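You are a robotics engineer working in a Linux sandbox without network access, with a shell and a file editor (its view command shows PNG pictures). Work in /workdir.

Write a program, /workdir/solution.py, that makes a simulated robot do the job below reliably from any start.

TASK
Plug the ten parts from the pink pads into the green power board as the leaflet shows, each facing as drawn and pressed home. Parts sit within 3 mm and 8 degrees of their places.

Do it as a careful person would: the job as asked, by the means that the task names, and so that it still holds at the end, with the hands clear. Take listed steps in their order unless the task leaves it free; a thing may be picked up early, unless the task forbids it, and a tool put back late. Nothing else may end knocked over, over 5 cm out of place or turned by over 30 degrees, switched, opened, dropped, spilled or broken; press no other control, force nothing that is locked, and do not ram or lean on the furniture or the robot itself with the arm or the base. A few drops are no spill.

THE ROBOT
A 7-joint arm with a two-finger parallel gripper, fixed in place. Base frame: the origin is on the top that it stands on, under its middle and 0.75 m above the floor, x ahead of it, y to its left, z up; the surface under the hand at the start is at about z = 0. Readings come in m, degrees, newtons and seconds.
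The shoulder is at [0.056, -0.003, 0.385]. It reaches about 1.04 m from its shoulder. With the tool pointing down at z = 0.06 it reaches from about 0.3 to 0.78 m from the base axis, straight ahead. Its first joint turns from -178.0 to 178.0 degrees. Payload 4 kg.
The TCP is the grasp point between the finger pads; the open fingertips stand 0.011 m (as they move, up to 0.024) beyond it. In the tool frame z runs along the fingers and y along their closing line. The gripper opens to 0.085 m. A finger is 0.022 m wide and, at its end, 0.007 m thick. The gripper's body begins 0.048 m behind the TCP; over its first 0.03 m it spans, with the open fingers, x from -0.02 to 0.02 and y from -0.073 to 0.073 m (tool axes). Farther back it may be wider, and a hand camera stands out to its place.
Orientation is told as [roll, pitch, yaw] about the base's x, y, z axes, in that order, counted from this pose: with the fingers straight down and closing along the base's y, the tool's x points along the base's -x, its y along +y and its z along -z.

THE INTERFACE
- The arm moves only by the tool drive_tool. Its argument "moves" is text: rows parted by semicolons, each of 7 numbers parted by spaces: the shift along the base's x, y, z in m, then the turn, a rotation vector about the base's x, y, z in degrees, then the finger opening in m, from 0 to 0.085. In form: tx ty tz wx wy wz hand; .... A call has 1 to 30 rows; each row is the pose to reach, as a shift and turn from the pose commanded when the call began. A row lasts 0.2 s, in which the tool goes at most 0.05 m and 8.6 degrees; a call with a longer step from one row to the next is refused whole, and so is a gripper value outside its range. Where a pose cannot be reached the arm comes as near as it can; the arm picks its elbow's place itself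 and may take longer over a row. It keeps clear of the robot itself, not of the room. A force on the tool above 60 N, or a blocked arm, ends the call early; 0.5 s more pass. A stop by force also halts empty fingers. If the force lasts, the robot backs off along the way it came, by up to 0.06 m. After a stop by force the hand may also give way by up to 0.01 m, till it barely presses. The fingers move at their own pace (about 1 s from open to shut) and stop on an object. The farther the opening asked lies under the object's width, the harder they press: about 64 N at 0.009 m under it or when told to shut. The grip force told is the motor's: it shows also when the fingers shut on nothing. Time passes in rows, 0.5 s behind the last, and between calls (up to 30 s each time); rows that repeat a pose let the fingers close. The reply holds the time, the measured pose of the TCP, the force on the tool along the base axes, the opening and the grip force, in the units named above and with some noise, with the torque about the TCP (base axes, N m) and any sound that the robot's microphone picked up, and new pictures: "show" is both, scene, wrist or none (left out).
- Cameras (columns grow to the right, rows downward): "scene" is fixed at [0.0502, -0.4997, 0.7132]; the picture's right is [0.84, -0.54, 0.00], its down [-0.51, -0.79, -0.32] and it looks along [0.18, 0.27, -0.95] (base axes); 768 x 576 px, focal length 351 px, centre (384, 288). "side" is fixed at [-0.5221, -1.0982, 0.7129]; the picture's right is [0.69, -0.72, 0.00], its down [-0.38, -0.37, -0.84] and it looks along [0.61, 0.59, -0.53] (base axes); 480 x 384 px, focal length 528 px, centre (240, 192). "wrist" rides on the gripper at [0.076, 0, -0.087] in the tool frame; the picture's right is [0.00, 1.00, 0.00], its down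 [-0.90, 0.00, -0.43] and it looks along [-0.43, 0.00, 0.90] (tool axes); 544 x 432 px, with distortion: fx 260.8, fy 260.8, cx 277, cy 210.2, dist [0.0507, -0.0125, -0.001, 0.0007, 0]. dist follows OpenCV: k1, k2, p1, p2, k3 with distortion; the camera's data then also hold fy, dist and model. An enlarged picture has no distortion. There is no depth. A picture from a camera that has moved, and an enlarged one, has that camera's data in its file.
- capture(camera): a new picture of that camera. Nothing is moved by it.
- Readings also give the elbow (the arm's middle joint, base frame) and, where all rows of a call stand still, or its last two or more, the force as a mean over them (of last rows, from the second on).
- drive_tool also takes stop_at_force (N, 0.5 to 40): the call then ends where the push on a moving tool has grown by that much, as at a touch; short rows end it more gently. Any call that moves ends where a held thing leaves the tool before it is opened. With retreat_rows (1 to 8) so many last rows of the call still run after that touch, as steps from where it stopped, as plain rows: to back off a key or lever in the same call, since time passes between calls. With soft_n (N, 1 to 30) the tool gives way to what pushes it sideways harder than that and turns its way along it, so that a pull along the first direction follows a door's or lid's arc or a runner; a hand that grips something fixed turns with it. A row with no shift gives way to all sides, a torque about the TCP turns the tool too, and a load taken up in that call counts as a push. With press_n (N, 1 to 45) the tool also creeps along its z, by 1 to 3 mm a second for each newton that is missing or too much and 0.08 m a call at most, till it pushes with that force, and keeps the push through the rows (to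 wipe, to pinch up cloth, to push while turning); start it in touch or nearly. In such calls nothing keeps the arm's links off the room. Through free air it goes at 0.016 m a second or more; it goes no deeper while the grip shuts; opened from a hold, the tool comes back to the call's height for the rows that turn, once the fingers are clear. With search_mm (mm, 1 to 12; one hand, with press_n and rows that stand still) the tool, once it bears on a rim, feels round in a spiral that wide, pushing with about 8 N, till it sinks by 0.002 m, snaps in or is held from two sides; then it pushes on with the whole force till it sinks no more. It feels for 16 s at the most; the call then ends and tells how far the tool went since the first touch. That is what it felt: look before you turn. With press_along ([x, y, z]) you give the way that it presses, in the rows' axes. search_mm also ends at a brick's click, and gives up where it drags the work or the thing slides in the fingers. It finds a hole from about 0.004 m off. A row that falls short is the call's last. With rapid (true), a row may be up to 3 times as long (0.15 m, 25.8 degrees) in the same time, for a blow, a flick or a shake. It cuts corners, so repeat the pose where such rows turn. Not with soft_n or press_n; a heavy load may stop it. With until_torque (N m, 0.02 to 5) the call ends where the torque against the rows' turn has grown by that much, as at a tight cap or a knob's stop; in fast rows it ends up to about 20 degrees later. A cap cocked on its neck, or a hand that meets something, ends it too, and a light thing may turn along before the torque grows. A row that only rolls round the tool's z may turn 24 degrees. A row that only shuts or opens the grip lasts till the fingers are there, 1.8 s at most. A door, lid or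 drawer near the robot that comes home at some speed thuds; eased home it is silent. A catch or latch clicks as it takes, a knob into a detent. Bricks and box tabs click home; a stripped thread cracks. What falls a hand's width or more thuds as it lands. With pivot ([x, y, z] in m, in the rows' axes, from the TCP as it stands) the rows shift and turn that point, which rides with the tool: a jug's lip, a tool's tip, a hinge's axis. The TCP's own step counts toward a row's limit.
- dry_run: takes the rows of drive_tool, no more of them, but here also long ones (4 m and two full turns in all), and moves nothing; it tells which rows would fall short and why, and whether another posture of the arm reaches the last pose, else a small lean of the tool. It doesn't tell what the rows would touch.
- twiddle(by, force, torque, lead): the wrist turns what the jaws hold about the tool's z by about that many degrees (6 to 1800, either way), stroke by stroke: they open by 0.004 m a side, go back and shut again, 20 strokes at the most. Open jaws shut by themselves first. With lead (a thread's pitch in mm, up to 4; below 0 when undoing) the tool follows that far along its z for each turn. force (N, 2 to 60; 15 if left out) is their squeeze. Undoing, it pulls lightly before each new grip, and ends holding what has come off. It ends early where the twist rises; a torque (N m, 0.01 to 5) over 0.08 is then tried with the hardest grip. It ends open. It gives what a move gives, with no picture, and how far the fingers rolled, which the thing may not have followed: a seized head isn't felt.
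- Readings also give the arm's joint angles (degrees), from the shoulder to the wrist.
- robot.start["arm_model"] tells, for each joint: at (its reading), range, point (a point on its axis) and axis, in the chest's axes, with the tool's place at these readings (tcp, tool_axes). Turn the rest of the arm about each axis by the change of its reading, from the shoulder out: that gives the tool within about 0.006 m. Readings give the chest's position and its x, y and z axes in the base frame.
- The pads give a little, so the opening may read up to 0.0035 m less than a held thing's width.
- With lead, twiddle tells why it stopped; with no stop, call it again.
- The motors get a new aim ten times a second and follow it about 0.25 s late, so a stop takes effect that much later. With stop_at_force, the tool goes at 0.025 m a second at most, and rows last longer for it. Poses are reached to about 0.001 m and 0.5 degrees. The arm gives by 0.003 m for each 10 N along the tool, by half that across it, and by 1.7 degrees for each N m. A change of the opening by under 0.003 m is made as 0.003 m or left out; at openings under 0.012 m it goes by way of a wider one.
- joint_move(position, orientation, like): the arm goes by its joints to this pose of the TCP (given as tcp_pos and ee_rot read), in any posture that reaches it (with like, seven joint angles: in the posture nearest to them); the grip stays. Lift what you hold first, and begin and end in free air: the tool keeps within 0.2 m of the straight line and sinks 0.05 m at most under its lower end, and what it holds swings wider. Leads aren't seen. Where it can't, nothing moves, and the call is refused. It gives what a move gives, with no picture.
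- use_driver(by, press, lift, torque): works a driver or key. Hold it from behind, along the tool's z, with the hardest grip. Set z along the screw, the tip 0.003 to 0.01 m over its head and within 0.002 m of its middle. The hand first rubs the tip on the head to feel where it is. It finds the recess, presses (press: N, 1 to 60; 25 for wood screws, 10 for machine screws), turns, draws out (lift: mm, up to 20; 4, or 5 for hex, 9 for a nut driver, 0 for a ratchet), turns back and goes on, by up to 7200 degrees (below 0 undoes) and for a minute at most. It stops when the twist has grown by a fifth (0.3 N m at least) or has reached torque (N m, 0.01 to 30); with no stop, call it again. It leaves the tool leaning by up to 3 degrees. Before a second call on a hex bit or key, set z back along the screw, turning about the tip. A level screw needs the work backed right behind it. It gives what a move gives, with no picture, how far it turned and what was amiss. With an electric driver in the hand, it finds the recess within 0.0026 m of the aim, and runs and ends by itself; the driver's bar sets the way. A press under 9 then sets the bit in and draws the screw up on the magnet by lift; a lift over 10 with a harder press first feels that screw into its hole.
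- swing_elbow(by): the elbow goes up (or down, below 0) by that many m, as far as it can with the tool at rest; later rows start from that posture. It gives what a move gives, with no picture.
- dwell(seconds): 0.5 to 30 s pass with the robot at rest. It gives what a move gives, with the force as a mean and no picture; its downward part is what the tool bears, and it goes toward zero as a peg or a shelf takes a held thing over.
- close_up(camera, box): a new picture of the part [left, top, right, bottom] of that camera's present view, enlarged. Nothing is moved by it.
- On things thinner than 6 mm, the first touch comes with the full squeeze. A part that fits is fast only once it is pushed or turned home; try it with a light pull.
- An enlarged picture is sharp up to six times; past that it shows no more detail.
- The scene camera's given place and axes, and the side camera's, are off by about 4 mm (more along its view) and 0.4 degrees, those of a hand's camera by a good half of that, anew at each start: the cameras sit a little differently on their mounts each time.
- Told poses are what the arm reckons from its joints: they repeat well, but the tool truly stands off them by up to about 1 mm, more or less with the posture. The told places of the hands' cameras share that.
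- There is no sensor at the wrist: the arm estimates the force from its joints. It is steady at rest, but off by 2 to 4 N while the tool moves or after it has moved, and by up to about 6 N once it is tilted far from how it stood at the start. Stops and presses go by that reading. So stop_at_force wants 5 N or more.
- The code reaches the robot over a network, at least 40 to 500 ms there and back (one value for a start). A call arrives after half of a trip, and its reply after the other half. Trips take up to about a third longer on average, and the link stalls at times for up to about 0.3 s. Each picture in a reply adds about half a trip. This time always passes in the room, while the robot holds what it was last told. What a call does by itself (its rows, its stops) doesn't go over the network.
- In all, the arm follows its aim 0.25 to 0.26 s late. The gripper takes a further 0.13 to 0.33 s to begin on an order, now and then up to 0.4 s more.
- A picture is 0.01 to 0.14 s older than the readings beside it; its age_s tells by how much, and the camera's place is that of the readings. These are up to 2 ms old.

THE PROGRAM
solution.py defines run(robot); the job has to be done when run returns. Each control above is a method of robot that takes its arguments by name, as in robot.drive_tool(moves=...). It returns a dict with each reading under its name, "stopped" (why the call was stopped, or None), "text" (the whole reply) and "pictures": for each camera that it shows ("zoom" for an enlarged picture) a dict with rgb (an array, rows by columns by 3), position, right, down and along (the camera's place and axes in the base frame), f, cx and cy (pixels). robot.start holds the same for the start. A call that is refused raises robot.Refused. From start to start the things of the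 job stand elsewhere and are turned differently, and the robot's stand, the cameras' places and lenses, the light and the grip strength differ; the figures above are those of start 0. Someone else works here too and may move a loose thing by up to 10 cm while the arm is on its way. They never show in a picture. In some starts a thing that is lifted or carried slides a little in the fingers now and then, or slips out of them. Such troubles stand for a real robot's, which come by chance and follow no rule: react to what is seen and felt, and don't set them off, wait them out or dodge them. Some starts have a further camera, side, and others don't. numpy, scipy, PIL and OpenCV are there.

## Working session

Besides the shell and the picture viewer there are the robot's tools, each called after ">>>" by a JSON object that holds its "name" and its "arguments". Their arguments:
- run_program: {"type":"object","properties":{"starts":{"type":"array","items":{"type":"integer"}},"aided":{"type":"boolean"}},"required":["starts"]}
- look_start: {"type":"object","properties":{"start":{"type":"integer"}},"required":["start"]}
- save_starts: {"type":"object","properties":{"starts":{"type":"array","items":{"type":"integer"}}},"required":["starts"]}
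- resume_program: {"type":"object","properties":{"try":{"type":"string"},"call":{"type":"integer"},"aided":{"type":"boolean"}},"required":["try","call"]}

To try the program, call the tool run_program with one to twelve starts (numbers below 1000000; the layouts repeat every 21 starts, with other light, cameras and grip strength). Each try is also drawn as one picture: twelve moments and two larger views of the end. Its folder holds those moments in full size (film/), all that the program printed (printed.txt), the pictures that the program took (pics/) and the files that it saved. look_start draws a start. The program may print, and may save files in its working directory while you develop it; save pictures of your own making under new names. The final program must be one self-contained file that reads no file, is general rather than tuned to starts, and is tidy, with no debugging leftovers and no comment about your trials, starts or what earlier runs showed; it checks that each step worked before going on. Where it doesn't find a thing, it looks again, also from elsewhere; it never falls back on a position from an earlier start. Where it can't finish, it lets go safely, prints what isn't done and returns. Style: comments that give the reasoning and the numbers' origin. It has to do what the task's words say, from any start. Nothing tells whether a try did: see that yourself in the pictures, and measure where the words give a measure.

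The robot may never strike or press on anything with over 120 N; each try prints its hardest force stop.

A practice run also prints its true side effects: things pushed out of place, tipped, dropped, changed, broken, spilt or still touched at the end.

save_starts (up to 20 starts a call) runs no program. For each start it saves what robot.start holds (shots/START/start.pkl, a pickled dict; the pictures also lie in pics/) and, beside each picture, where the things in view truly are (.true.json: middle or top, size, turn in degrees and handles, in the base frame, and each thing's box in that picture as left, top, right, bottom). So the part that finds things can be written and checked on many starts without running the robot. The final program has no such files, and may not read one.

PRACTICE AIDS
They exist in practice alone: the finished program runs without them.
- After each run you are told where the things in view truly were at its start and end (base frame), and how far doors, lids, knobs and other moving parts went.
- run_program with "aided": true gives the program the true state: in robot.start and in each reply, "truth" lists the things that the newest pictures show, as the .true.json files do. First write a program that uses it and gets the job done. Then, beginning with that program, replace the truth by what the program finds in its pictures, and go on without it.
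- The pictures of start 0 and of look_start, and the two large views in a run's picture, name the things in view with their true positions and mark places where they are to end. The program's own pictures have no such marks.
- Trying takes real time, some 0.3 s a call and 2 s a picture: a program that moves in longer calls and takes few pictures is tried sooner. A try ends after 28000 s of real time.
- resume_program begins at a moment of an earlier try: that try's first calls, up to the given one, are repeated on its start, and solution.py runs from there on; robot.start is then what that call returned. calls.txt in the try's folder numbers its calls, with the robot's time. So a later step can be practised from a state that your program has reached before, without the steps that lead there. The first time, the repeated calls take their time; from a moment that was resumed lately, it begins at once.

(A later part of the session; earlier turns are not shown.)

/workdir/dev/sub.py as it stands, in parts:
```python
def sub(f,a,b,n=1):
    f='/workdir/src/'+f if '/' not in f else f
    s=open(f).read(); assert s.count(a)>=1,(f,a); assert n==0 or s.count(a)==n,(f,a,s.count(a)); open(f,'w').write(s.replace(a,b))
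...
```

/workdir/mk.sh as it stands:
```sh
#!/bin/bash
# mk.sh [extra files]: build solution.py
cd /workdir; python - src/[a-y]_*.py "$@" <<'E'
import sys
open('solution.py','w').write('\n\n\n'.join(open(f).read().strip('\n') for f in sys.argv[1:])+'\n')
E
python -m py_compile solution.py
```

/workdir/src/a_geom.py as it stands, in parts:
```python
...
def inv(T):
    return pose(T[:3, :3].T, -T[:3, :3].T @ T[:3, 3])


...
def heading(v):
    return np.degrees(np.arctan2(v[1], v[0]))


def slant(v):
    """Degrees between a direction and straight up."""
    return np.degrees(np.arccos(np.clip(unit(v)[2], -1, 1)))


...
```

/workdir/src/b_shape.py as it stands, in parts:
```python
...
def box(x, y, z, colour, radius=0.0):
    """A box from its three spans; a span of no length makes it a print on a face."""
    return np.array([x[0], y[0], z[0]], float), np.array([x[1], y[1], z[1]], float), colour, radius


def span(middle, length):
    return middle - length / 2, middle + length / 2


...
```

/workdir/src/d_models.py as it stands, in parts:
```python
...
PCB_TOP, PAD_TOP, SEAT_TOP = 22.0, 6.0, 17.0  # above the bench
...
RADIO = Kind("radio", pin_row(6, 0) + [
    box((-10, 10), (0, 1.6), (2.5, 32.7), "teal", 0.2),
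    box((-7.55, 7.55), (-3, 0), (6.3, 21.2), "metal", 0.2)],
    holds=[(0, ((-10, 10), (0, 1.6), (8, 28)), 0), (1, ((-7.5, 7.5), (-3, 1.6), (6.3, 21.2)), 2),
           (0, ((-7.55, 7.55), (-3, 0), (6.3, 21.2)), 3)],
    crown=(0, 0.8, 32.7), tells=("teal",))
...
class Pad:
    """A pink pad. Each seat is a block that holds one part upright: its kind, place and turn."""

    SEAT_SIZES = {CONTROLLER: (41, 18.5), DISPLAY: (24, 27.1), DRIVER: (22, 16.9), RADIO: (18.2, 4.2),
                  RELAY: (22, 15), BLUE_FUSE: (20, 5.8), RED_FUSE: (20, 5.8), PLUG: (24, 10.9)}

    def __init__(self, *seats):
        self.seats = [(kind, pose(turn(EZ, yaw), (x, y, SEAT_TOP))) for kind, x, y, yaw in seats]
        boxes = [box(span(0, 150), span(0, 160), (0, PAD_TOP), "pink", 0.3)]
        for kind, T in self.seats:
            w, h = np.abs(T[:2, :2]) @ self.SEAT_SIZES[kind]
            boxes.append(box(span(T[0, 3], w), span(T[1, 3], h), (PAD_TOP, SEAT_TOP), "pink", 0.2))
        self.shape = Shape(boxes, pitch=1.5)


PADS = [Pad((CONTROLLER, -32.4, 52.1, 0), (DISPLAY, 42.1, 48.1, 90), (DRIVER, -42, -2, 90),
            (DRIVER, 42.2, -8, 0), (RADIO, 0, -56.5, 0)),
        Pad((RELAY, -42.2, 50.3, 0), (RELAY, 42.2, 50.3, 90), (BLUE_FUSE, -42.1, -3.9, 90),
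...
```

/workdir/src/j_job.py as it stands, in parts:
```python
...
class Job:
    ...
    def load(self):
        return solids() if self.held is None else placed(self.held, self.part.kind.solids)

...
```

```bash
cd /workdir && cat src/e_arm.py && cat dev/hook.py dev/r1.py dev/p9.py dev/g1.py
```

```text
# ----------------------------------------------------------------------------
# The arm
# ----------------------------------------------------------------------------

class Mishap(Exception):
    """A step did not work; the job looks again and tries anew."""


class Slipped(Mishap):
    """The part has left the fingers."""


class Moved(Mishap):
    """The board or a pad is no longer where it was."""


class Unseen(Mishap):
    """The held part does not show as it should."""


class Lost(Mishap):
    """A part is not to be found, or not to be got at."""


TOOL_DOWN = np.diag([-1.0, 1.0, -1.0])
CAMERA = pose(np.array([[0, 1, 0], [-0.9026, 0, -0.4305], [-0.4305, 0, 0.9026]]).T, (76, 0, -87))
# The camera sees the fingertips 34 degrees off the tool's axis; a sight at 11 degrees is well clear of them.
SIGHT = turn(EY, -11) @ EZ
ROOM = 10.0  # that the hand keeps from all things on its way from one place to another


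class Joints:
    """Forward and inverse kinematics, from the arm's own description. Angles in radians."""

    # Degrees kept from each joint's end stop, so that the short straight moves never meet one.
    SPARE = np.array([8, 6, 8, 2, 10, 4, 10])

    def __init__(self, start):
        model = start["arm_model"]
        chest = pose(np.array(start["chest axes"]).T, 1000 * np.array(start["chest position"]))
        self.at, self.limits = np.radians(model["at"]), np.radians(model["range"])
        self.points = carry(chest, 1000 * np.array(model["point"]))
        self.axes = unit(np.array(model["axis"]) @ chest[:3, :3].T)
        self.tool = chest @ pose(squared_up(np.array(model["tool_axes"]).T), 1000 * np.array(model["tcp"]))
        upright, points, _ = self.forward(np.zeros(7))
        self.shoulder, self.upright = np.r_[points[0, :2], points[1, 2]], upright[:3, :3]
        self.upper, self.fore, self.hand = np.diff([*points[1::2, 2], upright[2, 3]])

    def forward(self, q):
        """The tool's pose, and a point on each joint's axis with that axis."""
        T, points, axes = np.eye(4), [], []
        turns = Rotation.from_rotvec(self.axes * (q - self.at)[:, None]).as_matrix()
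        for R, point, axis in zip(turns, self.points, self.axes):
            points.append(carry(T, point))
            axes.append(T[:3, :3] @ axis)
            T = T @ pose(R, point - R @ point)
        return T @ self.tool, np.array(points), np.array(axes)

    def follow(self, q, T):
        """The posture nearest to q that reaches T, or None."""
        for _ in range(10):
            now, points, axes = self.forward(q)
            error = difference(T, now) * [1, 1, 1, 300, 300, 300]
            if np.abs(error).max() < 0.3:
                return q if (self.room(q) > self.SPARE / 2).all() else None
            J = np.c_[np.cross(axes, now[:3, 3] - points), 300 * axes].T
            q = q + J.T @ np.linalg.solve(J @ J.T + 10 * np.eye(6), error)
        return None

    def room(self, q):
        return np.degrees(np.minimum(q - self.limits[:, 0], self.limits[:, 1] - q))

    def best(self, T, near=None):
        """The easiest posture for T and its cost (inf: out of reach), taking the links as straight."""
        reach = T[:3, 3] - self.hand * T[:3, 2] - self.shoulder
        d = np.linalg.norm(reach)
        bend = (d * d - self.upper ** 2 - self.fore ** 2) / (2 * self.upper * self.fore)
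        if not -1 < bend < 0.95:  # an elbow straighter than 18 degrees moves the tool poorly
            return None, np.inf
        # The elbow lies on a circle about the line from shoulder to wrist; keep it on the upper half.
        swing = np.radians(np.arange(-60, 61, 5.0))[:, None]
        out = (d * d + self.upper ** 2 - self.fore ** 2) / (2 * d)
        aside = unit(np.cross(reach, EZ))
        elbow = reach * out / d + np.sqrt(self.upper ** 2 - out ** 2) * (
            np.cos(swing) * np.cross(aside, reach / d) + np.sin(swing) * aside)
        z3, z4 = elbow / self.upper, (reach - elbow) / self.fore
        hinge = unit(np.cross(z3, z4))

        def euler(M):
            return np.stack([np.arctan2(M[:, 1, 2], M[:, 0, 2]), np.arccos(np.clip(M[:, 2, 2], -1, 1)),
                             np.arctan2(M[:, 2, 1], -M[:, 2, 0])], 1)

        shoulder = euler(np.stack([np.cross(hinge, z3), hinge, z3], 2)) * [1, 1, -1]
        wrist = euler(np.stack([np.cross(hinge, z4), hinge, z4], 1) @ T[:3, :3] @ self.upright.T) * [-1, 1, -1]
        q = np.concatenate([np.c_[shoulder, np.full(len(swing), np.arccos(bend)), w]
                            for w in (wrist, wrist * [1, -1, 1] + [np.pi, 0, np.pi])])
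        q = (q + np.pi) % (2 * np.pi) - np.pi
        room = self.room(q)
        cost = np.tile(swing[:, 0], 2) ** 2 + (np.maximum(1 - room / 30, 0) ** 2).sum(1) + (q[:, 5] < 0)
        cost += np.maximum(1 - np.abs(q[:, 5]) / 0.25, 0)  # a straight wrist spins at each small move
        if near is not None:
            cost += 0.04 * ((q - near) ** 2).sum(1)
        cost[(room < self.SPARE).any(1)] = np.inf
        return q[cost.argmin()], cost.min()

    def posture(self, T, near=None):
        q, cost = self.best(T, near)
        return self.follow(q, T) if np.isfinite(cost) else None

    def between(self, a, b):
        """Postures from a to b, bent so that the tool keeps near the straight line and leans little."""
        A, B = self.forward(a)[0], self.forward(b)[0]
        way = []
        for share in np.linspace(0, 1, self.legs(a, b) + 1)[1:-1]:
            q = even = a + share * (b - a)
            wanted = A + share * (B - A)
            for _ in range(6):
                T, points, axes = self.forward(q)
                # A radian of lean counts as 150 mm of distance, a radian of any joint as 60.
                J = np.c_[np.cross(axes, T[:3, 3] - points), 150 * np.cross(axes, T[:3, 2]), 60 * np.eye(7)].T
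                error = np.r_[wanted[:3, 3] - T[:3, 3], 150 * (unit(wanted[:3, 2]) - T[:3, 2]), 60 * (even - q)]
                q = np.clip(q + np.linalg.lstsq(J, error)[0], *(self.limits + np.radians(np.outer(self.SPARE, (0.5, -0.5)))).T)
            way.append(q)
        return [a, *way, b]

    @staticmethod
    def legs(a, b):
        """Into how many joint moves to part a way so that the tool bows out by 30 mm at the most."""
        return int(np.ceil((np.abs(b - a) / np.radians([35, 25, 40, 35, 45, 40, 120])).max() - 0.01))

    def bulk(self, q, carried):
        """The solids of the forearm, and of all that the tool carries, in this posture."""
        T, points, axes = self.forward(q)
        along = unit(points[5] - points[3])
        across = unit(np.cross(axes[3], along))
        forearm = pose(np.array([across, np.cross(along, across), along]).T, points[3])
        return np.concatenate([placed(T, carried), placed(forearm, solids(((-52, 52), (-60, 60), (-50, self.fore))))])


class Arm:
    """The robot's controls in mm and poses. T is the tool as measured, aim as last commanded."""

    def __init__(self, robot):
        self.robot, self.joints = robot, Joints(robot.start)
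        self.lens = robot.start["pictures"]["wrist"]
        self.camera = CAMERA
        self.snapped = False
        self.note(robot.start)
        self.aim, self.opening = self.T, min(self.gap, 85)

    def note(self, reply):
        self.T = pose(Rotation.from_euler("xyz", reply["ee_rot"], degrees=True).as_matrix() @ TOOL_DOWN,
                      1000 * np.array(reply["tcp_pos"]))
        self.q, self.gap = np.radians(reply["joint angles"]), 1000 * reply["finger_gap"]
        self.force, self.squeeze = np.array(reply["force"]), reply["gripper_force"]
        heard = [line for line in reply["text"].splitlines() if line.startswith("heard")]
        self.snapped |= any(word in line for line in heard for word in ("snap", "click"))
        self.stopped = reply["stopped"]
        if self.stopped:
            self.aim = self.T
            if "left the tool" in self.stopped:
                raise Slipped("the part slipped out of the fingers")

    def glide(self, T, pace=20.0, opening=None, detour=(), **options):
        """Go straight to T at `pace` mm a row, after the shifts of a detour; tells whether the move ran to its end."""
        self.opening = self.opening if opening is None else opening
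        step = difference(T, self.aim) * [1, 1, 1, *[180 / np.pi] * 3]
        count = int(np.clip(np.ceil(max(np.linalg.norm(step[:3]) / pace, np.linalg.norm(step[3:]) / 5)), 1, 27))
        shares = np.minimum(np.arange(1, count + 2) / count, 1)  # a last row at rest lets the arm settle
        steps = [np.r_[aside, 0, 0, 0] for aside in detour] + [share * step for share in shares]
        rows = [np.r_[step[:3] / 1000, step[3:], self.opening / 1000] for step in steps]
        try:
            reply = self.robot.drive_tool(moves="; ".join(" ".join(f"{v:.5f}" for v in row) for row in rows), **options)
        except self.robot.Refused as refusal:
            raise Mishap(f"a move was refused: {refusal}")
        self.aim = T
        self.note(reply)
        return not self.stopped

    def settle(self, T, ways=(EX, EY), point=np.zeros(3)):
        """Go to T in free air, until a point of the tool is within 0.3 mm of its place along these ways.

        The arm makes no step under 1 mm, so it lands anywhere within 0.6 mm of its aim and cannot be
        nudged from there. It can step aside and land anew, though; about one landing in three is good.
        """
        if not np.allclose(T, self.aim):
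            self.glide(T)
        drift = np.zeros(3)
        for count in range(12):
            error = carry(self.T, point) - carry(T, point)
            if np.linalg.norm(error + drift) > 4:
                raise Mishap("the tool fell short of its place")
            if np.linalg.norm(ways @ error) < 0.25 + 0.02 * count and np.linalg.norm(error) < 1:
                return
            # What goes beyond that scatter, or comes again and again, is an error of the aim as kept here.
            error -= 0.75 * np.clip(error, -0.6, 0.6)
            self.aim, drift = shift(error) @ self.aim, drift + error
            self.glide(T, detour=[2.5 * unit(np.array([1, np.tan(2.4 * count)])[:len(ways)] @ ways)])

    def grip(self, opening):
        self.opening = float(np.clip(opening, 0, 85))
        self.note(self.robot.drive_tool(moves=f"0 0 0 0 0 0 {self.opening / 1000:.4f}"))

    def is_clear(self, postures, carried, obstacles):
        """Whether the hand has room all along the way through these postures."""
        way = [postures[0]]
        for a, b in zip(postures, postures[1:]):
            # No point of the hand is farther than these levers (mm) from each joint.
            count = int(np.abs(b - a) @ [700, 700, 500, 500, 300, 350, 110] / 25) + 2
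            way += list(np.linspace(a, b, count)[1:])
        chunks = (np.concatenate([self.joints.bulk(q, carried) for q in way[first::4]]) for first in range(min(4, len(way))))
        return all(clearance(chunk, obstacles)[0] > ROOM for chunk in chunks)

    def escape(self, q, carried, obstacles):
        """The postures of the shortest straight way from a tight place to where the hand has room."""
        ways = np.array([turn(EZ, azimuth) @ turn(EY, lean) @ EZ for lean in (0, 30, 60, 90) for azimuth in range(0, 360, 30)])
        steps = np.arange(0, 76, 5)[:, None, None] * ways
        gaps = clearance(self.joints.bulk(q, carried), obstacles, steps.reshape(-1, 3), ROOM + 4).reshape(len(steps), -1)
        gaps[np.minimum.accumulate(gaps) < min(gaps[0, 0] - 0.5, ROOM)] = -np.inf  # it must not get tighter first
        for row in (5, 10, 15) * int(gaps[0, 0] <= ROOM):
            for way in np.argsort(-gaps[row], kind="stable")[:(gaps[row] > ROOM + 1).sum()]:
                out = self.joints.follow(q, shift(steps[row, way]) @ self.joints.forward(q)[0])
                if out is not None and self.is_clear([out], carried, obstacles):
                    return [q, out]
        return [q]

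    def exits(self, q, carried, obstacles):
        """Ways from a posture to ever more room, with their costs: up, and away from what is tall."""
        start = self.escape(q, carried, obstacles)
        yield 0, start
        q, tall = start[-1], obstacles[obstacles[:, 3, 2] > 45]
        for lift, aside in ((30, 0), (80, 0), (170, 0), (10, 60), (50, 120), (140, 120), (220, 220)):
            steps = np.array([turn(EZ, azimuth) @ (aside, 0, lift) for azimuth in range(0, 360, 30 if aside else 360)])
            for step in steps[np.argsort(-clearance(self.joints.bulk(q, carried), tall, steps, 300))]:
                out = self.joints.follow(q, shift(step) @ self.joints.forward(q)[0])
                if out is not None and self.is_clear([q, out], carried, obstacles):
                    yield lift + 2 * aside, start + [out]
                    break

    def route(self, goal, carried, obstacles):
        """Postures that lead to the goal through free air, as low and as straight as will do."""
        ends = itertools.product(*(self.exits(q, carried, obstacles) for q in (self.q, goal)))
        ends = [(out, back[::-1]) for (m, out), (n, back) in sorted(ends, key=lambda pair: pair[0][0] + pair[1][0])]
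        for out, back in ends:
            middle = self.joints.between(out[-1], back[0])
            if self.is_clear(middle, carried, obstacles):
                return out + middle[1:-1] + back
        # A detour leans the upper arm back and opens the elbow, which raises the hand.
        bends = np.random.default_rng(0).normal([0, -0.3, 0, -0.3, 0, 0.2, 0], [0.25, 0.2, 0.2, 0.3, 0.2, 0.4, 0.3], (300, 7))
        for bend, (out, back) in zip(sorted(bends, key=np.linalg.norm), itertools.cycle(ends[::-1][:12])):
            middle = [out[-1], (out[-1] + back[0]) / 2 + bend, back[0]]
            if (self.joints.room(middle[1]) > 0).all() and self.is_clear(middle, carried, obstacles):
                return out + middle[1:-1] + back
        raise Mishap("no clear way for the arm")

    def travel(self, goal, obstacles, load=solids()):
        """Go to a posture by the joints, in legs so short that the robot keeps to the checked way."""
        way = self.route(goal, np.concatenate([hand(self.gap), load]), obstacles)
        for a, b in zip(way, way[1:]):
            for q in np.linspace(a, b, self.joints.legs(a, b) + 1)[1:]:
                T = self.joints.forward(q)[0]
                try:
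                    reply = self.robot.joint_move(
                        position=(T[:3, 3] / 1000).tolist(), like=np.degrees(q).tolist(),
                        orientation=Rotation.from_matrix(T[:3, :3] @ TOOL_DOWN).as_euler("xyz", degrees=True).tolist())
                except self.robot.Refused:
                    self.glide(T)  # over one leg the straight way is much the same
                else:
                    self.aim = T
                    self.note(reply)
                if self.stopped or np.linalg.norm(self.T[:3, 3] - T[:3, 3]) > 10:
                    raise Mishap(f"the arm did not get through: {self.stopped}")

    def face(self, target, distance, obstacles, taken=(), screens=solids(), load=solids()):
        """Bring the camera to where it sees the target past the screens, from another side than those taken."""
        options = []
        for lean, azimuth in itertools.product((14, 26, 38), range(0, 360, 30)):
            outward = turn(EZ, azimuth) @ turn(EY, lean)
            apart = min((np.degrees(np.arccos(min(outward[:, 2] @ unit(eye - target), 1))) for eye in taken), default=90)
            beam = placed(pose(outward, target), solids(((-4, 4), (-4, 4), (10, distance))))
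            # Views 40 degrees apart fix the depth about as well as the other two directions.
            fault = max(40 - apart, 0) / 8 + abs(lean - 26) / 40 + (8 - clearance(beam, screens, enough=8)[0]) / 6
            for yaw in range(0, 360, 30):
                R = turn(EZ, yaw) @ TOOL_DOWN
                R = turn(np.cross(outward[:, 2], R @ SIGHT), np.degrees(np.arccos(-outward[:, 2] @ R @ SIGHT))) @ R
                T = pose(R, target + distance * outward[:, 2] - R @ CAMERA[:3, 3])
                q, cost = self.joints.best(T, self.q)
                if np.isfinite(cost):
                    options.append((fault + cost + 0.15 * np.abs(q - self.q).sum(), T))
        carried = np.concatenate([hand(self.gap), load])
        for _, T in sorted(options, key=lambda option: option[0]):
            q = self.joints.posture(T, self.q)
            if q is not None and self.is_clear([q], carried, obstacles):
                return self.travel(q, obstacles, load)
        if distance > 350:
            raise Mishap("no place to look from")
        self.face(target, 1.3 * distance, obstacles, taken, screens, load)

    def look(self, target, width):
        """A picture from the hand camera, enlarged to show `width` mm across at the target."""
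        x, y, z = carry(inv(self.T @ self.camera), target)
        whole = np.array(self.lens["rgb"].shape[1::-1], float)
        size = np.clip(width * self.lens["f"] / z / whole[0], 1 / 6, 0.95) * whole
        middle = self.lens["f"] * np.array([x, y]) / z + [self.lens["cx"], self.lens["cy"]]
        corner = np.clip(middle - size / 2, 0, whole - size)
        reply = self.robot.close_up(camera="wrist", box=np.r_[corner, corner + size].tolist())
        # The camera's place is taken from the tool's, so that what it sees is right for the fingers.
        return View(reply["pictures"]["zoom"], self.T @ self.camera)




import pickle,time,traceback
LOG=[]; PICS=[]
def say(*a):
    LOG.append('[%d] '%CALLS[0]+' '.join(str(x) for x in a))
CALLS=[0]
def r(v,n=1): return str(np.round(v,n).tolist()).replace(' ','')
class Spy:
    def __init__(s,robot): s._r=robot
    def __getattr__(s,k):
        v=getattr(s._r,k)
        if k in('start','Refused'): return v
        def call(**kw):
            try: out=v(**kw)
            except s._r.Refused as e:
                say('REFUSED',k,e); raise
            CALLS[0]+=1; return out
        return call
def _wrap(cls,name,after):
    f=getattr(cls,name)
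    def g(self,*a,**k):
        try: out=f(self,*a,**k)
        except Mishap as e:
            say('!!',name,type(e).__name__,e); raise
        after(self,out,*a,**k); return out
    setattr(cls,name,g)
_fit=fit; LAST=[]
def fit(*a,**k):
    o=_fit(*a,**k); LAST[:]=[o]; return o
_lk=likeliest; LL=[]
def likeliest(*a,**k):
    o=_lk(*a,**k); LL[:]=[o]; return o
_plan=plan
def plan(b,p):
    t0=time.time(); g,site=o=_plan(b,p)
    if g is None: say('PLAN NOROOM',p.name,r(p.T[:3,3]),'%.0fs'%(time.time()-t0)); return o
    goal,direct=site.T,site.pushed; a,c=p.T@g.G,goal@g.G
    say('PLAN %s at %s tilt%.0f %s w%.1f bite%.1f ax%d lean %.0f/%.0f cam%s tip %s'%(p.name,r(p.T[:3,3]),slant(p.T[:3,2]),('dir' if direct else 'SEAT' if site.threaded else 'TWO>%.0f'%slant(goal[:3,2]))+' %.0fs'%(time.time()-t0),g.width,g.bite,np.abs(g.G[:3,1]).argmax(),slant(-a[:3,2]),slant(-c[:3,2]),'up' if c[2,0]>0 else 'dn',r(carry(g.G,fingertip(g.width)*EZ))))
    return o
def keep(tag,items):
    v=PICS[-1]; v['tag']=tag; v['items']=items
def _look(s,v,t,w):
    PICS.append(dict(jpg=cv2.imencode('.jpg',v.rgb,[1,95])[1],f=v.f,c=v.centre,T=v.T,tool=s.T,q=s.q,gap=s.gap,call=CALLS[0],tag='',items=[]))
_wrap(Arm,'look',_look)
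def _glide(s,o,T,*a,**k):
    j=CUR[0]
    if j is not None:
        if j.held is not None: t=j.bench.off_home(j.part,s.T@j.held)[0]
        else: t=carry(inv(j.bench.board@j.part.socket.home),carry(s.T,fingertip(0)*EZ))-j.part.kind.crown
        CURVE.append(('(%.1f,%.1f)'%tuple(t[:2]) if len(CURVE)==0 or s.snapped else '')+'%.1f@%.0f'%(t[2],s.force[2]-IDLE[0])+('STOP' if s.stopped else '')); return
    if k or (a and a[0]<2): say('   glide z%.1f aim%.1f'%(s.T[2,3],T[2,3]),'xy',r(s.T[:2,3]-T[:2,3]),'F',r(s.force,0),'gap%.1f'%s.gap,'SNAP'*s.snapped,(s.stopped or '')[:12])
_wrap(Arm,'glide',_glide)
_wrap(Arm,'grip',lambda s,o,w: say('   grip %.1f -> %.1f %.0fN F'%(w,s.gap,s.squeeze),r(s.force)))
_wrap(Arm,'travel',lambda *a,**k: None)
def _ins(s,o,p):
    f=LL[0]; say('inspect',p.name,o,'%.2f/%.2f'%(f.match,f.share),r(f.T[:3,3]))
    for v in PICS[-4:]:
        if not v['tag']: v['tag']='insp'; v['items']=[(p.kind.name,f.T)]
_wrap(Bench,'inspect',_ins)
_wrap(Bench,'spot',lambda s,o,v,w=None: say('spot missing',[p.name for p in s.parts if p.T is None and not p.home]))
_wrap(Bench,'find_board',lambda s,o,*a,**k: say('board',r(s.board[:3,3]),r(heading(s.board[:3,0]))))
def _wp(s,o,**k):
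    if CUR[0] is not None: CURVE.append("[%.0f/%.1f]"%(slant((s.arm.T@s.held)[:3,2]),s.height())); keep("held",[(s.part.kind.name,s.arm.T@s.held)]); return
    d=difference(s.held,inv(s.grasp.G)); T=s.arm.T@s.held; sh=_fit(s.part.kind.shape,T,[View(dict(rgb=cv2.imdecode(PICS[-1]['jpg'],1),f=PICS[-1]['f'],cx=PICS[-1]['c'][0]+.5,cy=PICS[-1]['c'][1]+.5,right=EX,down=EY,along=EZ,position=EX),PICS[-1]['T'])],(.6,),(T,trust(.01,.01)),s.in_view()[:1])[1]
    say('  held',r(d[:3]),r(np.degrees(d[3:])),'%.2f'%sh,'grip %.1f %.0fN'%(s.arm.gap,s.arm.squeeze)); keep('held',[(s.part.kind.name,T)]); PICS[-1]['G']=s.grasp.G
_wrap(Job,'watch_part',_wp)
PB=[None]
def _wb(s,o):
    T=s.bench.board; h=s.part.socket.home[:3,3]; say('  board',r(carry(T,h)-carry(T if PB[0] is None else PB[0],h)),'%.2f'%LAST[0][1]); PB[0]=T; keep('board',[('board',T)])
_wrap(Job,'watch_board',_wb)
_lower=Job.lower
def lower(s,*a,**k):
    o=_lower(s,*a,**k)
    return o
Job.lower=lower
CURVE=[]
_push=Job.push
IDLE=[0]
def push(s,low,idle):
    CURVE[:]=[]; CUR[0]=s; IDLE[0]=idle
    try: o=_push(s,low,idle)
    finally: CUR[0]=None
    say('  PUSH',s.part.name,' '.join(CURVE),'SNAP' if s.arm.snapped else 'no %.0f'%o); return o
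Job.push=push
CUR=[None]
_wrap(Job,'watch',lambda s,o,sh,T,p: sh is BOARD or (say('  watch pad %.2f'%LAST[0][1],r(carry(o@inv(T),p)-p)),keep('pad',[('pad%d'%[q.shape for q in PADS].index(sh),o)])))
_wrap(Bench,'shows_home',lambda s,o,p,v: (say('  shows_home',p.name,o,'%.2f'%LAST[0][1],r(difference(inv(s.board@p.socket.home)@LAST[0][0],np.eye(4))*[1,1,1,57,57,57])),keep('home',[(p.kind.name,LAST[0][0])])))
_wrap(Bench,'follow_pads',lambda s,o,p: say('  pad %.2f'%LAST[0][1],r(min((LAST[0][0][:3,3]-T[:3,3] for _,T in s.pads),key=np.linalg.norm))))
_wrap(Job,'recover',lambda s,o: say('recovered'))
_wrap(Job,'comes_free',lambda s,o,*a: o or say('STUCK'))
for n in('pick','draw_out','insert','press','put_down','stand','shove'): _wrap(Job,n,lambda s,o,*a,n=n: say(n,'done'))
def dump(job):
    open('log.txt','w').write('\n'.join(LOG)+'\n'); b=job.bench
    pickle.dump(dict(P=PICS,row=b.row,board=b.board,pads=[(PADS.index(p),T) for p,T in b.pads],stand=b.stand,parts=[(p.T,p.home) for p in b.parts],cam=job.arm.camera,bal=b.balance),open('log.pkl','wb'))
_run=run
def run(robot):
    t=time.time(); jobs=[]; init=Job.__init__
    def keepjob(s,rb): init(s,rb); jobs.append(s)
    Job.__init__=keepjob
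    try: _run(Spy(robot))
    except Exception: print(traceback.format_exc()[-600:])
    dump(jobs[0]); print([int(p.home) for p in jobs[0].bench.parts],round(time.time()-t),'s real')
exec(open("/workdir/dev/p8.py").read().split("\nif __"+"name__")[0])
for run in sys.argv[1:]:
    b=state(run); out=[]
    for p in b.parts:
        if p.T is not None and slant(p.T[:3,2])<=8:
            s=chain(b,p); out.append(p.kind.name[:3]+':'+(' '.join(s.split()[2:6:2]) if s.split()[1]=='DIR' else '['+s+']'))
        p.home=True
    print(run[-3:],int(run.split('start')[1])%21,' '.join(out),flush=True)
exec(open('/workdir/dev/v.py').read().split("if __name__")[0])
def offline(run):
    d=glob.glob('/workdir/runs/%s*'%run)[0]; s=int(d.split('start')[1]); D=pickle.load(open(d+'/log.pkl','rb'))
    class R: pass
    rr=R(); rr.start=pickle.load(open(f'/workdir/shots/{s%21}/start.pkl','rb')); arm=Arm(rr); arm.camera=D['cam']; b=Bench(arm)
    b.board=D['board']; b.pads=[(PADS[i],T) for i,T in D['pads']]; b.stand=D['stand']; b.row=D['row']; b.balance=D['bal']; b.clutter=placed(b.row,CLUTTER); b.calibrated=True
    for p,(T,h) in zip(b.parts,D['parts']): p.T,p.home=T,h
    if int(d.split('/')[-1][:3])<45: x,y=b.parts[7:9]; x.T,x.home,y.T,y.home=y.T,y.home,x.T,x.home
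    if len(b.stand)==1 and b.pads:
        V=[view_of(p) for p in D['P'][:4]]; grid=level_grid(b.row[:3,3],800,4,3); b.find_stand(V,grid); D['stand']=b.stand; pickle.dump(D,open(d+'/log.pkl','wb'))
    return b,D
def pic(D,c): return min(D['P'],key=lambda p:abs(p['call']-c))
```

```bash
cd /workdir && cat lu.sh lr.sh; ls runs | tail -20; cat dev/v.py; cat dev/sub.py
```

```text
#!/bin/bash
# lu.sh RUN... : unusual lines only
cd /workdir; for r in "$@"; do for d in runs/$r*; do echo "== $d $(tail -1 $d/calls.txt | cut -c1-20)"; grep -E "!!|NOROOM|STUCK|False|missing \['|PUSH.* no |TWO|SEAT|shove|press done|REFUSED drive" $d/log.txt | grep -v "PLAN controller.*TWO>0" | sed -E 's/ \([A-Z0-9 ]*\)//; s/ tip .*//; s/  */ /g; s/(PUSH [a-z]* ?[a-z]*).* ([-0-9.]+@[0-9]+ [-0-9.]+@[-0-9]+ no)/\1 \2/' | cut -c1-110; done; done
#!/bin/bash
# lr.sh RUN from to [pattern to drop]
cd /workdir; awk -F'[][]' -v a=$2 -v b=$3 '$2>=a && $2<=b' runs/$1*/log.txt | grep -v "${4:-glide.*gap[0-9.]* *\(SNAP \)\?$}" | sed -E 's/ \([A-Z0-9 ]*\)//; s/  */ /g' | cut -c1-${5:-170}
046_start228
046_start236
046_start238
046_start244
047_start249
047_start251
047_start257
047_start259
048_start252
048_start253
048_start254
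048_start255
048_start256
048_start258
049_start260
049_start261
049_start262
049_start263
049_start264
049_start277
# v.py run call... : show pictures (with overlay) taken at these calls; call suffix r = raw
exec(open('/workdir/dev/data.py').read())
K={k.name:k.shape for k in KIND.values()}; K['board']=BOARD; K['pad0'],K['pad1']=(p.shape for p in PADS)
def view_of(p): return View(dict(rgb=cv2.imdecode(p['jpg'],1),f=p['f'],cx=p['c'][0]+.5,cy=p['c'][1]+.5,right=EX,down=EY,along=EZ,position=EX),p['T'])
if __name__=='__main__':
    d=glob.glob('/workdir/runs/%s*'%sys.argv[1])[0]; D=pickle.load(open(d+'/log.pkl','rb')); ims=[]
    for a in sys.argv[2:]:
        c=int(a.rstrip('r')); p=min(D['P'],key=lambda p:abs(p['call']-c)); v=view_of(p); im=v.rgb.copy()
        if not a.endswith('r'):
            for n,T in p['items']: draw(v,K[n],T,img=im)
        ims.append(im)
    mont(ims,'pics/m1.png',2 if len(ims)<5 else 3)
def sub(f,a,b,n=1):
    f='/workdir/src/'+f if '/' not in f else f
    s=open(f).read(); assert s.count(a)>=1,(f,a); assert n==0 or s.count(a)==n,(f,a,s.count(a)); open(f,'w').write(s.replace(a,b))
def between(f,a,b,new):
    f='/workdir/src/'+f if '/' not in f else f
    s=open(f).read(); i=s.index(a); j=s.index(b,i) if b else len(s); open(f,'w').write(s[:i]+new+s[j:])
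```

```bash
cd /workdir && cat > dev/q1.py <<'E'
exec(open('/workdir/dev/g1.py').read())
import re
for d in sorted(glob.glob('/workdir/runs/04[789]*')):
    D=pickle.load(open(d+'/log.pkl','rb'))
    pad=[T for i,T in D['pads'] if i==0][0]
    for p in D['P']:
        if p['tag']=='insp' and p['items'][0][0]=='radio':
            T=inv(pad)@p['items'][0][1]
            print(d[-12:],p['call'],np.round(T[:3,3],1),round(heading(T[:3,0])),round(slant(T[:3,2])))
            break
E
python dev/q1.py; cat dev/p8.py
```

```text
047_start249 222 [  0.8 -55.4  15.8] 0 0
047_start251 254 [  0.7 -55.3  17.2] 0 5
047_start257 482 [ -0.4 -55.3  17.3] 0 5
047_start259 234 [  0.5 -55.5  17.3] 0 5
048_start252 250 [ -0.  -56.4  16.3] 0 5
048_start253 283 [  0.2 -55.8  16.2] 0 5
048_start254 330 [  0.1 -55.2  16.8] 0 5
048_start255 221 [  0.5 -55.9  16.4] 0 5
048_start256 512 [  1.9 -53.   17.9] -1 0
048_start258 243 [ -0.1 -56.1  15.8] 0 5
049_start260 303 [ -0.1 -56.   17.1] 0 5
049_start261 290 [  0.6 -55.7  17.3] 0 5
049_start262 255 [  0.3 -56.2  16.6] 1 0
049_start263 259 [  0.3 -54.5  16.9] 0 5
049_start264 260 [  1.3 -54.9  18.5] 0 5
049_start277 242 [  0.1 -55.1  16.8] -1 1
exec(open('/workdir/dev/p2.py').read().split("if __name__")[0])
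def state(run):
    if run[:3] in('042','045'): b,D=offline(run)
    else:
        b,D,V=initial(run); b.spot(V); seen=set()
        for v in D['P']:   # first close look at each lying kind
            if v['tag']=='insp':
                n,T=v['items'][0]
                for i,p in enumerate(b.parts):
                    if p.kind.name==n and i not in seen and p.T is not None and np.linalg.norm(p.T[:3,3]-T[:3,3])<8: p.T=T; seen.add(i)
    return b
if __name__=='__main__':
  for run in sys.argv[1:]:
    b=state(run); print(run)
    for p in b.parts:
        if p.T is not None and slant(p.T[:3,2])>8: print('  %-6s'%p.kind.name[:6],chain(b,p),flush=True)
        p.home=True
```

```bash
cd /workdir && cat > dev/e1.py <<'E'
exec(open('dev/sub.py').read())
sub('d_models.py','RADIO: (18.2, 4.2)','RADIO: (18.2, 6.6)')
sub('d_models.py','(RADIO, 0, -56.5, 0)','(RADIO, 0, -55.3, 0)')
sub('d_models.py','''(PAD_TOP, SEAT_TOP), "pink", 0.2))
''','''(PAD_TOP, SEAT_TOP), "pink", 0.2))
            if kind is RADIO:  # it would topple without the prop under its shield
                boxes.append(box(span(T[0, 3], 15), span(T[1, 3] - 2.25, 2.1), (SEAT_TOP, SEAT_TOP + 6.3), "pink"))
''')
E
python dev/e1.py && ./mk.sh && python dev/p9.py 047_start249 047_start251 048_start253 049_start260 049_start263 049_start277 2>&1 | cut -c1-220; ./lr.sh 049_start277 455 480; ./lr.sh 049_start277 600 740 | grep -v "held\|board \[" | head -50
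```

```text
249 18 con:c5.4 ax0 dis:c2.3 ax0 dri:c2.4 ax1 dri:c3.3 ax0 rad:c3.1 ax0 rel:c2.0 ax0 red:c4.9 ax0
251 20 con:[t0 two c5.4 b2.9 ax1 15/15 z6 | t0 DIR c1.8 b6.0 ax0 5/5 46s] dis:c2.3 ax0 dri:c2.5 ax1 dri:c3.3 ax0 rad:c5.0 ax1 rel:c1.8 ax1 red:c3.4 ax0
253 1 con:c3.5 ax0 dri:c4.0 ax0 rad:c5.4 ax1 rel:c2.1 ax0 red:c4.9 ax0
260 8 con:[t0 two c5.9 b3.3 ax1 15/15 z6 | t0 DIR c1.8 b6.0 ax0 5/5 35s] dis:c2.2 ax0 dri:c3.2 ax0 rad:c5.0 ax1 rel:c2.1 ax1 red:c4.3 ax0
263 11 con:[t0 two c6.2 b2.4 ax1 15/15 z6 | t0 DIR c1.7 b6.0 ax0 5/5 44s] dis:c2.2 ax0 dri:c2.5 ax1 dri:c3.2 ax0 rad:c5.0 ax1 rel:c2.3 ax0 red:c6.3 ax0
277 4 con:[t1 two c7.1 b2.4 ax1 15/15 z6 | t0 DIR c1.7 b6.0 ax0 5/5 44s] dis:c2.2 ax0 dri:c2.5 ax1 dri:c3.0 ax0 rad:c3.5 ax0 rel:c2.0 ax0 red:c3.4 ax0
[458] PUSH red fuse (0.3,0.2)7.3@2 6.6@4 6.2@8 6.0@12 5.9@18 7.3@2 7.4@-0 no 18
[459] held [0.2,-0.0,0.9] [0.2,1.6,0.2] 0.53 grip 18.9 51N
[462] board [-0.0,-0.3,-0.1] 0.43
[463] held [0.2,-0.1,0.9] [0.2,1.3,0.2] 0.52 grip 18.9 51N
[471] PUSH red fuse (0.1,0.7)7.3@3 6.5@8 6.2@10 6.0@16 6.9@3 no 16
[472] held [0.1,-0.5,0.5] [-0.6,0.1,-0.1] 0.62 grip 18.9 51N
[474] STUCK
[476] grip 25.1 -> 24.9 0N F [-1.5,0.5,-0.3]
[478] insert done
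[608] grip 0.0 -> 18.9 50N F [-0.4,-0.6,1.1]
[613] draw_out done
[613] pick done
[621] !! watch Moved the board is not where it was
[621] !! watch_board Moved the board is not where it was
[621] !! insert Moved the board is not where it was
[641] !! watch Moved the board is not where it was
[641] !! watch_board Moved the board is not where it was
[641] !! insert Moved the board is not where it was
[647] watch pad 0.51 [-1.2,-0.9,-0.6]
[650] watch pad 0.44 [-1.3,-0.4,-0.7]
[657] grip 25.1 -> 24.9 0N F [-1.1,0.7,0.3]
[659] stand done
[661] recovered
[687] spot missing []
[692] inspect red fuse True 0.84/0.72 [37.9,-683.7,16.9]
[693] pad 0.69 [-0.2,0.4,-0.8]
[693] PLAN red fuse at [37.9,-683.7,16.9] tilt0 dir 1s w19.1 bite9.3 ax0 lean 0/0 camdn tip [0.0,-0.0,3.2]
[694] grip 25.1 -> 24.9 0N F [-0.7,-1.5,-1.0]
[700] grip 0.0 -> 18.9 51N F [-0.9,-0.4,-0.6]
[705] draw_out done
[705] pick done
[713] !! watch Moved the board is not where it was
[713] !! watch_board Moved the board is not where it was
[713] !! insert Moved the board is not where it was
[733] !! watch Moved the board is not where it was
[733] !! watch_board Moved the board is not where it was
[733] !! insert Moved the board is not where it was
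[738] watch pad 0.51 [-0.3,0.7,-1.0]
```

```bash
cd /workdir && ./lr.sh 049_start277 425 458 | cut -c1-150; ./lr.sh 049_start277 740 900 | grep -v "held\|board \[" | cut -c1-150| head -40; python dev/v.py 049_start277 462 474r 621r 472
```

```text
[426] draw_out done
[426] pick done
[427] held [-0.1,0.3,0.7] [0.2,-0.7,0.2] 0.57 grip 18.9 51N
[431] board [-1.9,-0.1,0.9] 0.45
[432] held [-0.1,-0.5,0.7] [-0.6,-0.5,-0.2] 0.60 grip 18.9 51N
[434] board [0.2,0.5,-1.1] 0.42
[435] held [-0.2,-0.1,0.7] [0.2,-0.5,0.1] 0.57 grip 18.9 51N
[444] PUSH red fuse (0.2,-0.0)7.3@1 6.8@5 6.7@8 6.4@13 7.3@0 no 13
[445] held [0.1,-0.5,0.9] [-0.6,0.8,-0.1] 0.60 grip 18.9 51N
[448] board [0.2,0.3,-0.1] 0.43
[449] held [0.1,-0.1,0.9] [0.1,1.2,0.3] 0.54 grip 18.9 51N
[458] PUSH red fuse (0.3,0.2)7.3@2 6.6@4 6.2@8 6.0@12 5.9@18 7.3@2 7.4@-0 no 18
[741] watch pad 0.46 [-0.3,0.5,-1.1]
[749] grip 25.1 -> 24.9 0N F [-1.4,-1.3,-0.6]
[751] stand done
[753] recovered
[778] spot missing []
[783] inspect red fuse True 0.84/0.74 [38.0,-683.1,17.8]
[784] pad 0.64 [-0.3,-0.1,-0.5]
[784] PLAN red fuse at [38.0,-683.1,17.8] tilt0 dir 1s w19.1 bite9.3 ax0 lean 0/0 camdn tip [0.0,-0.0,3.2]
[785] grip 25.1 -> 24.9 0N F [-2.2,0.7,-1.1]
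[796] grip 0.0 -> 18.9 51N F [-0.9,-0.6,-0.8]
[801] draw_out done
[801] pick done
[827] PUSH red fuse (0.5,0.2)7.7@3 7.2@6 6.7@10 7.2@2 no 10
[830] STUCK
[832] grip 25.1 -> 24.9 0N F [-1.1,0.7,-0.8]
[834] insert done
[839] inspect red fuse True 0.60/0.83 [40.8,-510.1,24.5]
[844] inspect red fuse True 0.66/0.85 [40.9,-510.0,24.5]
[844] pad 0.85 [-2.2,131.7,24.5]
[844] PLAN red fuse at [40.9,-510.0,24.5] tilt87 TWO>86 11s w19.1 bite3.6 ax0 lean 2/1 camdn tip [0.0,1.0,1.6]
[845] grip 25.1 -> 24.9 0N F [-1.4,0.4,-1.5]
[852] grip 0.0 -> 19.2 51N F [-0.7,-0.1,1.0]
[854] draw_out done
[854] pick done
[860] glide z32.0 aim27.5 xy [-0.3,-0.4] F [-2.0,0.0,0.0] gap19.2 stopped in r
[861] grip 25.1 -> 24.9 0N F [-1.1,-0.7,0.5]
[863] put_down done
[868] inspect red fuse True 0.87/0.87 [99.4,-642.7,8.1]
[869] pad 0.65 [0.5,0.4,-0.7]
[869] PLAN red fuse at [99.4,-642.7,7.9] tilt86 SEAT 9s w19.1 bite2.7 ax0 lean 46/40 camup tip [0.0,-6.6,3.2]
[870] grip 25.1 -> 24.9 0N F [-2.8,-1.4,-0.7]
[878] grip 0.0 -> 19.2 51N F [-0.9,0.1,-0.5]
[880] draw_out done
[880] pick done
[885] watch pad 0.64 [0.9,-0.9,-0.3]
[888] watch pad 0.62 [0.6,-0.7,-0.6]
[893] grip 25.1 -> 24.9 0N F [-1.9,0.2,-0.5]
[895] stand done
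[899] inspect red fuse True 0.85/0.70 [38.4,-684.4,16.6]
[900] pad 0.78 [0.6,-0.8,-0.1]
```

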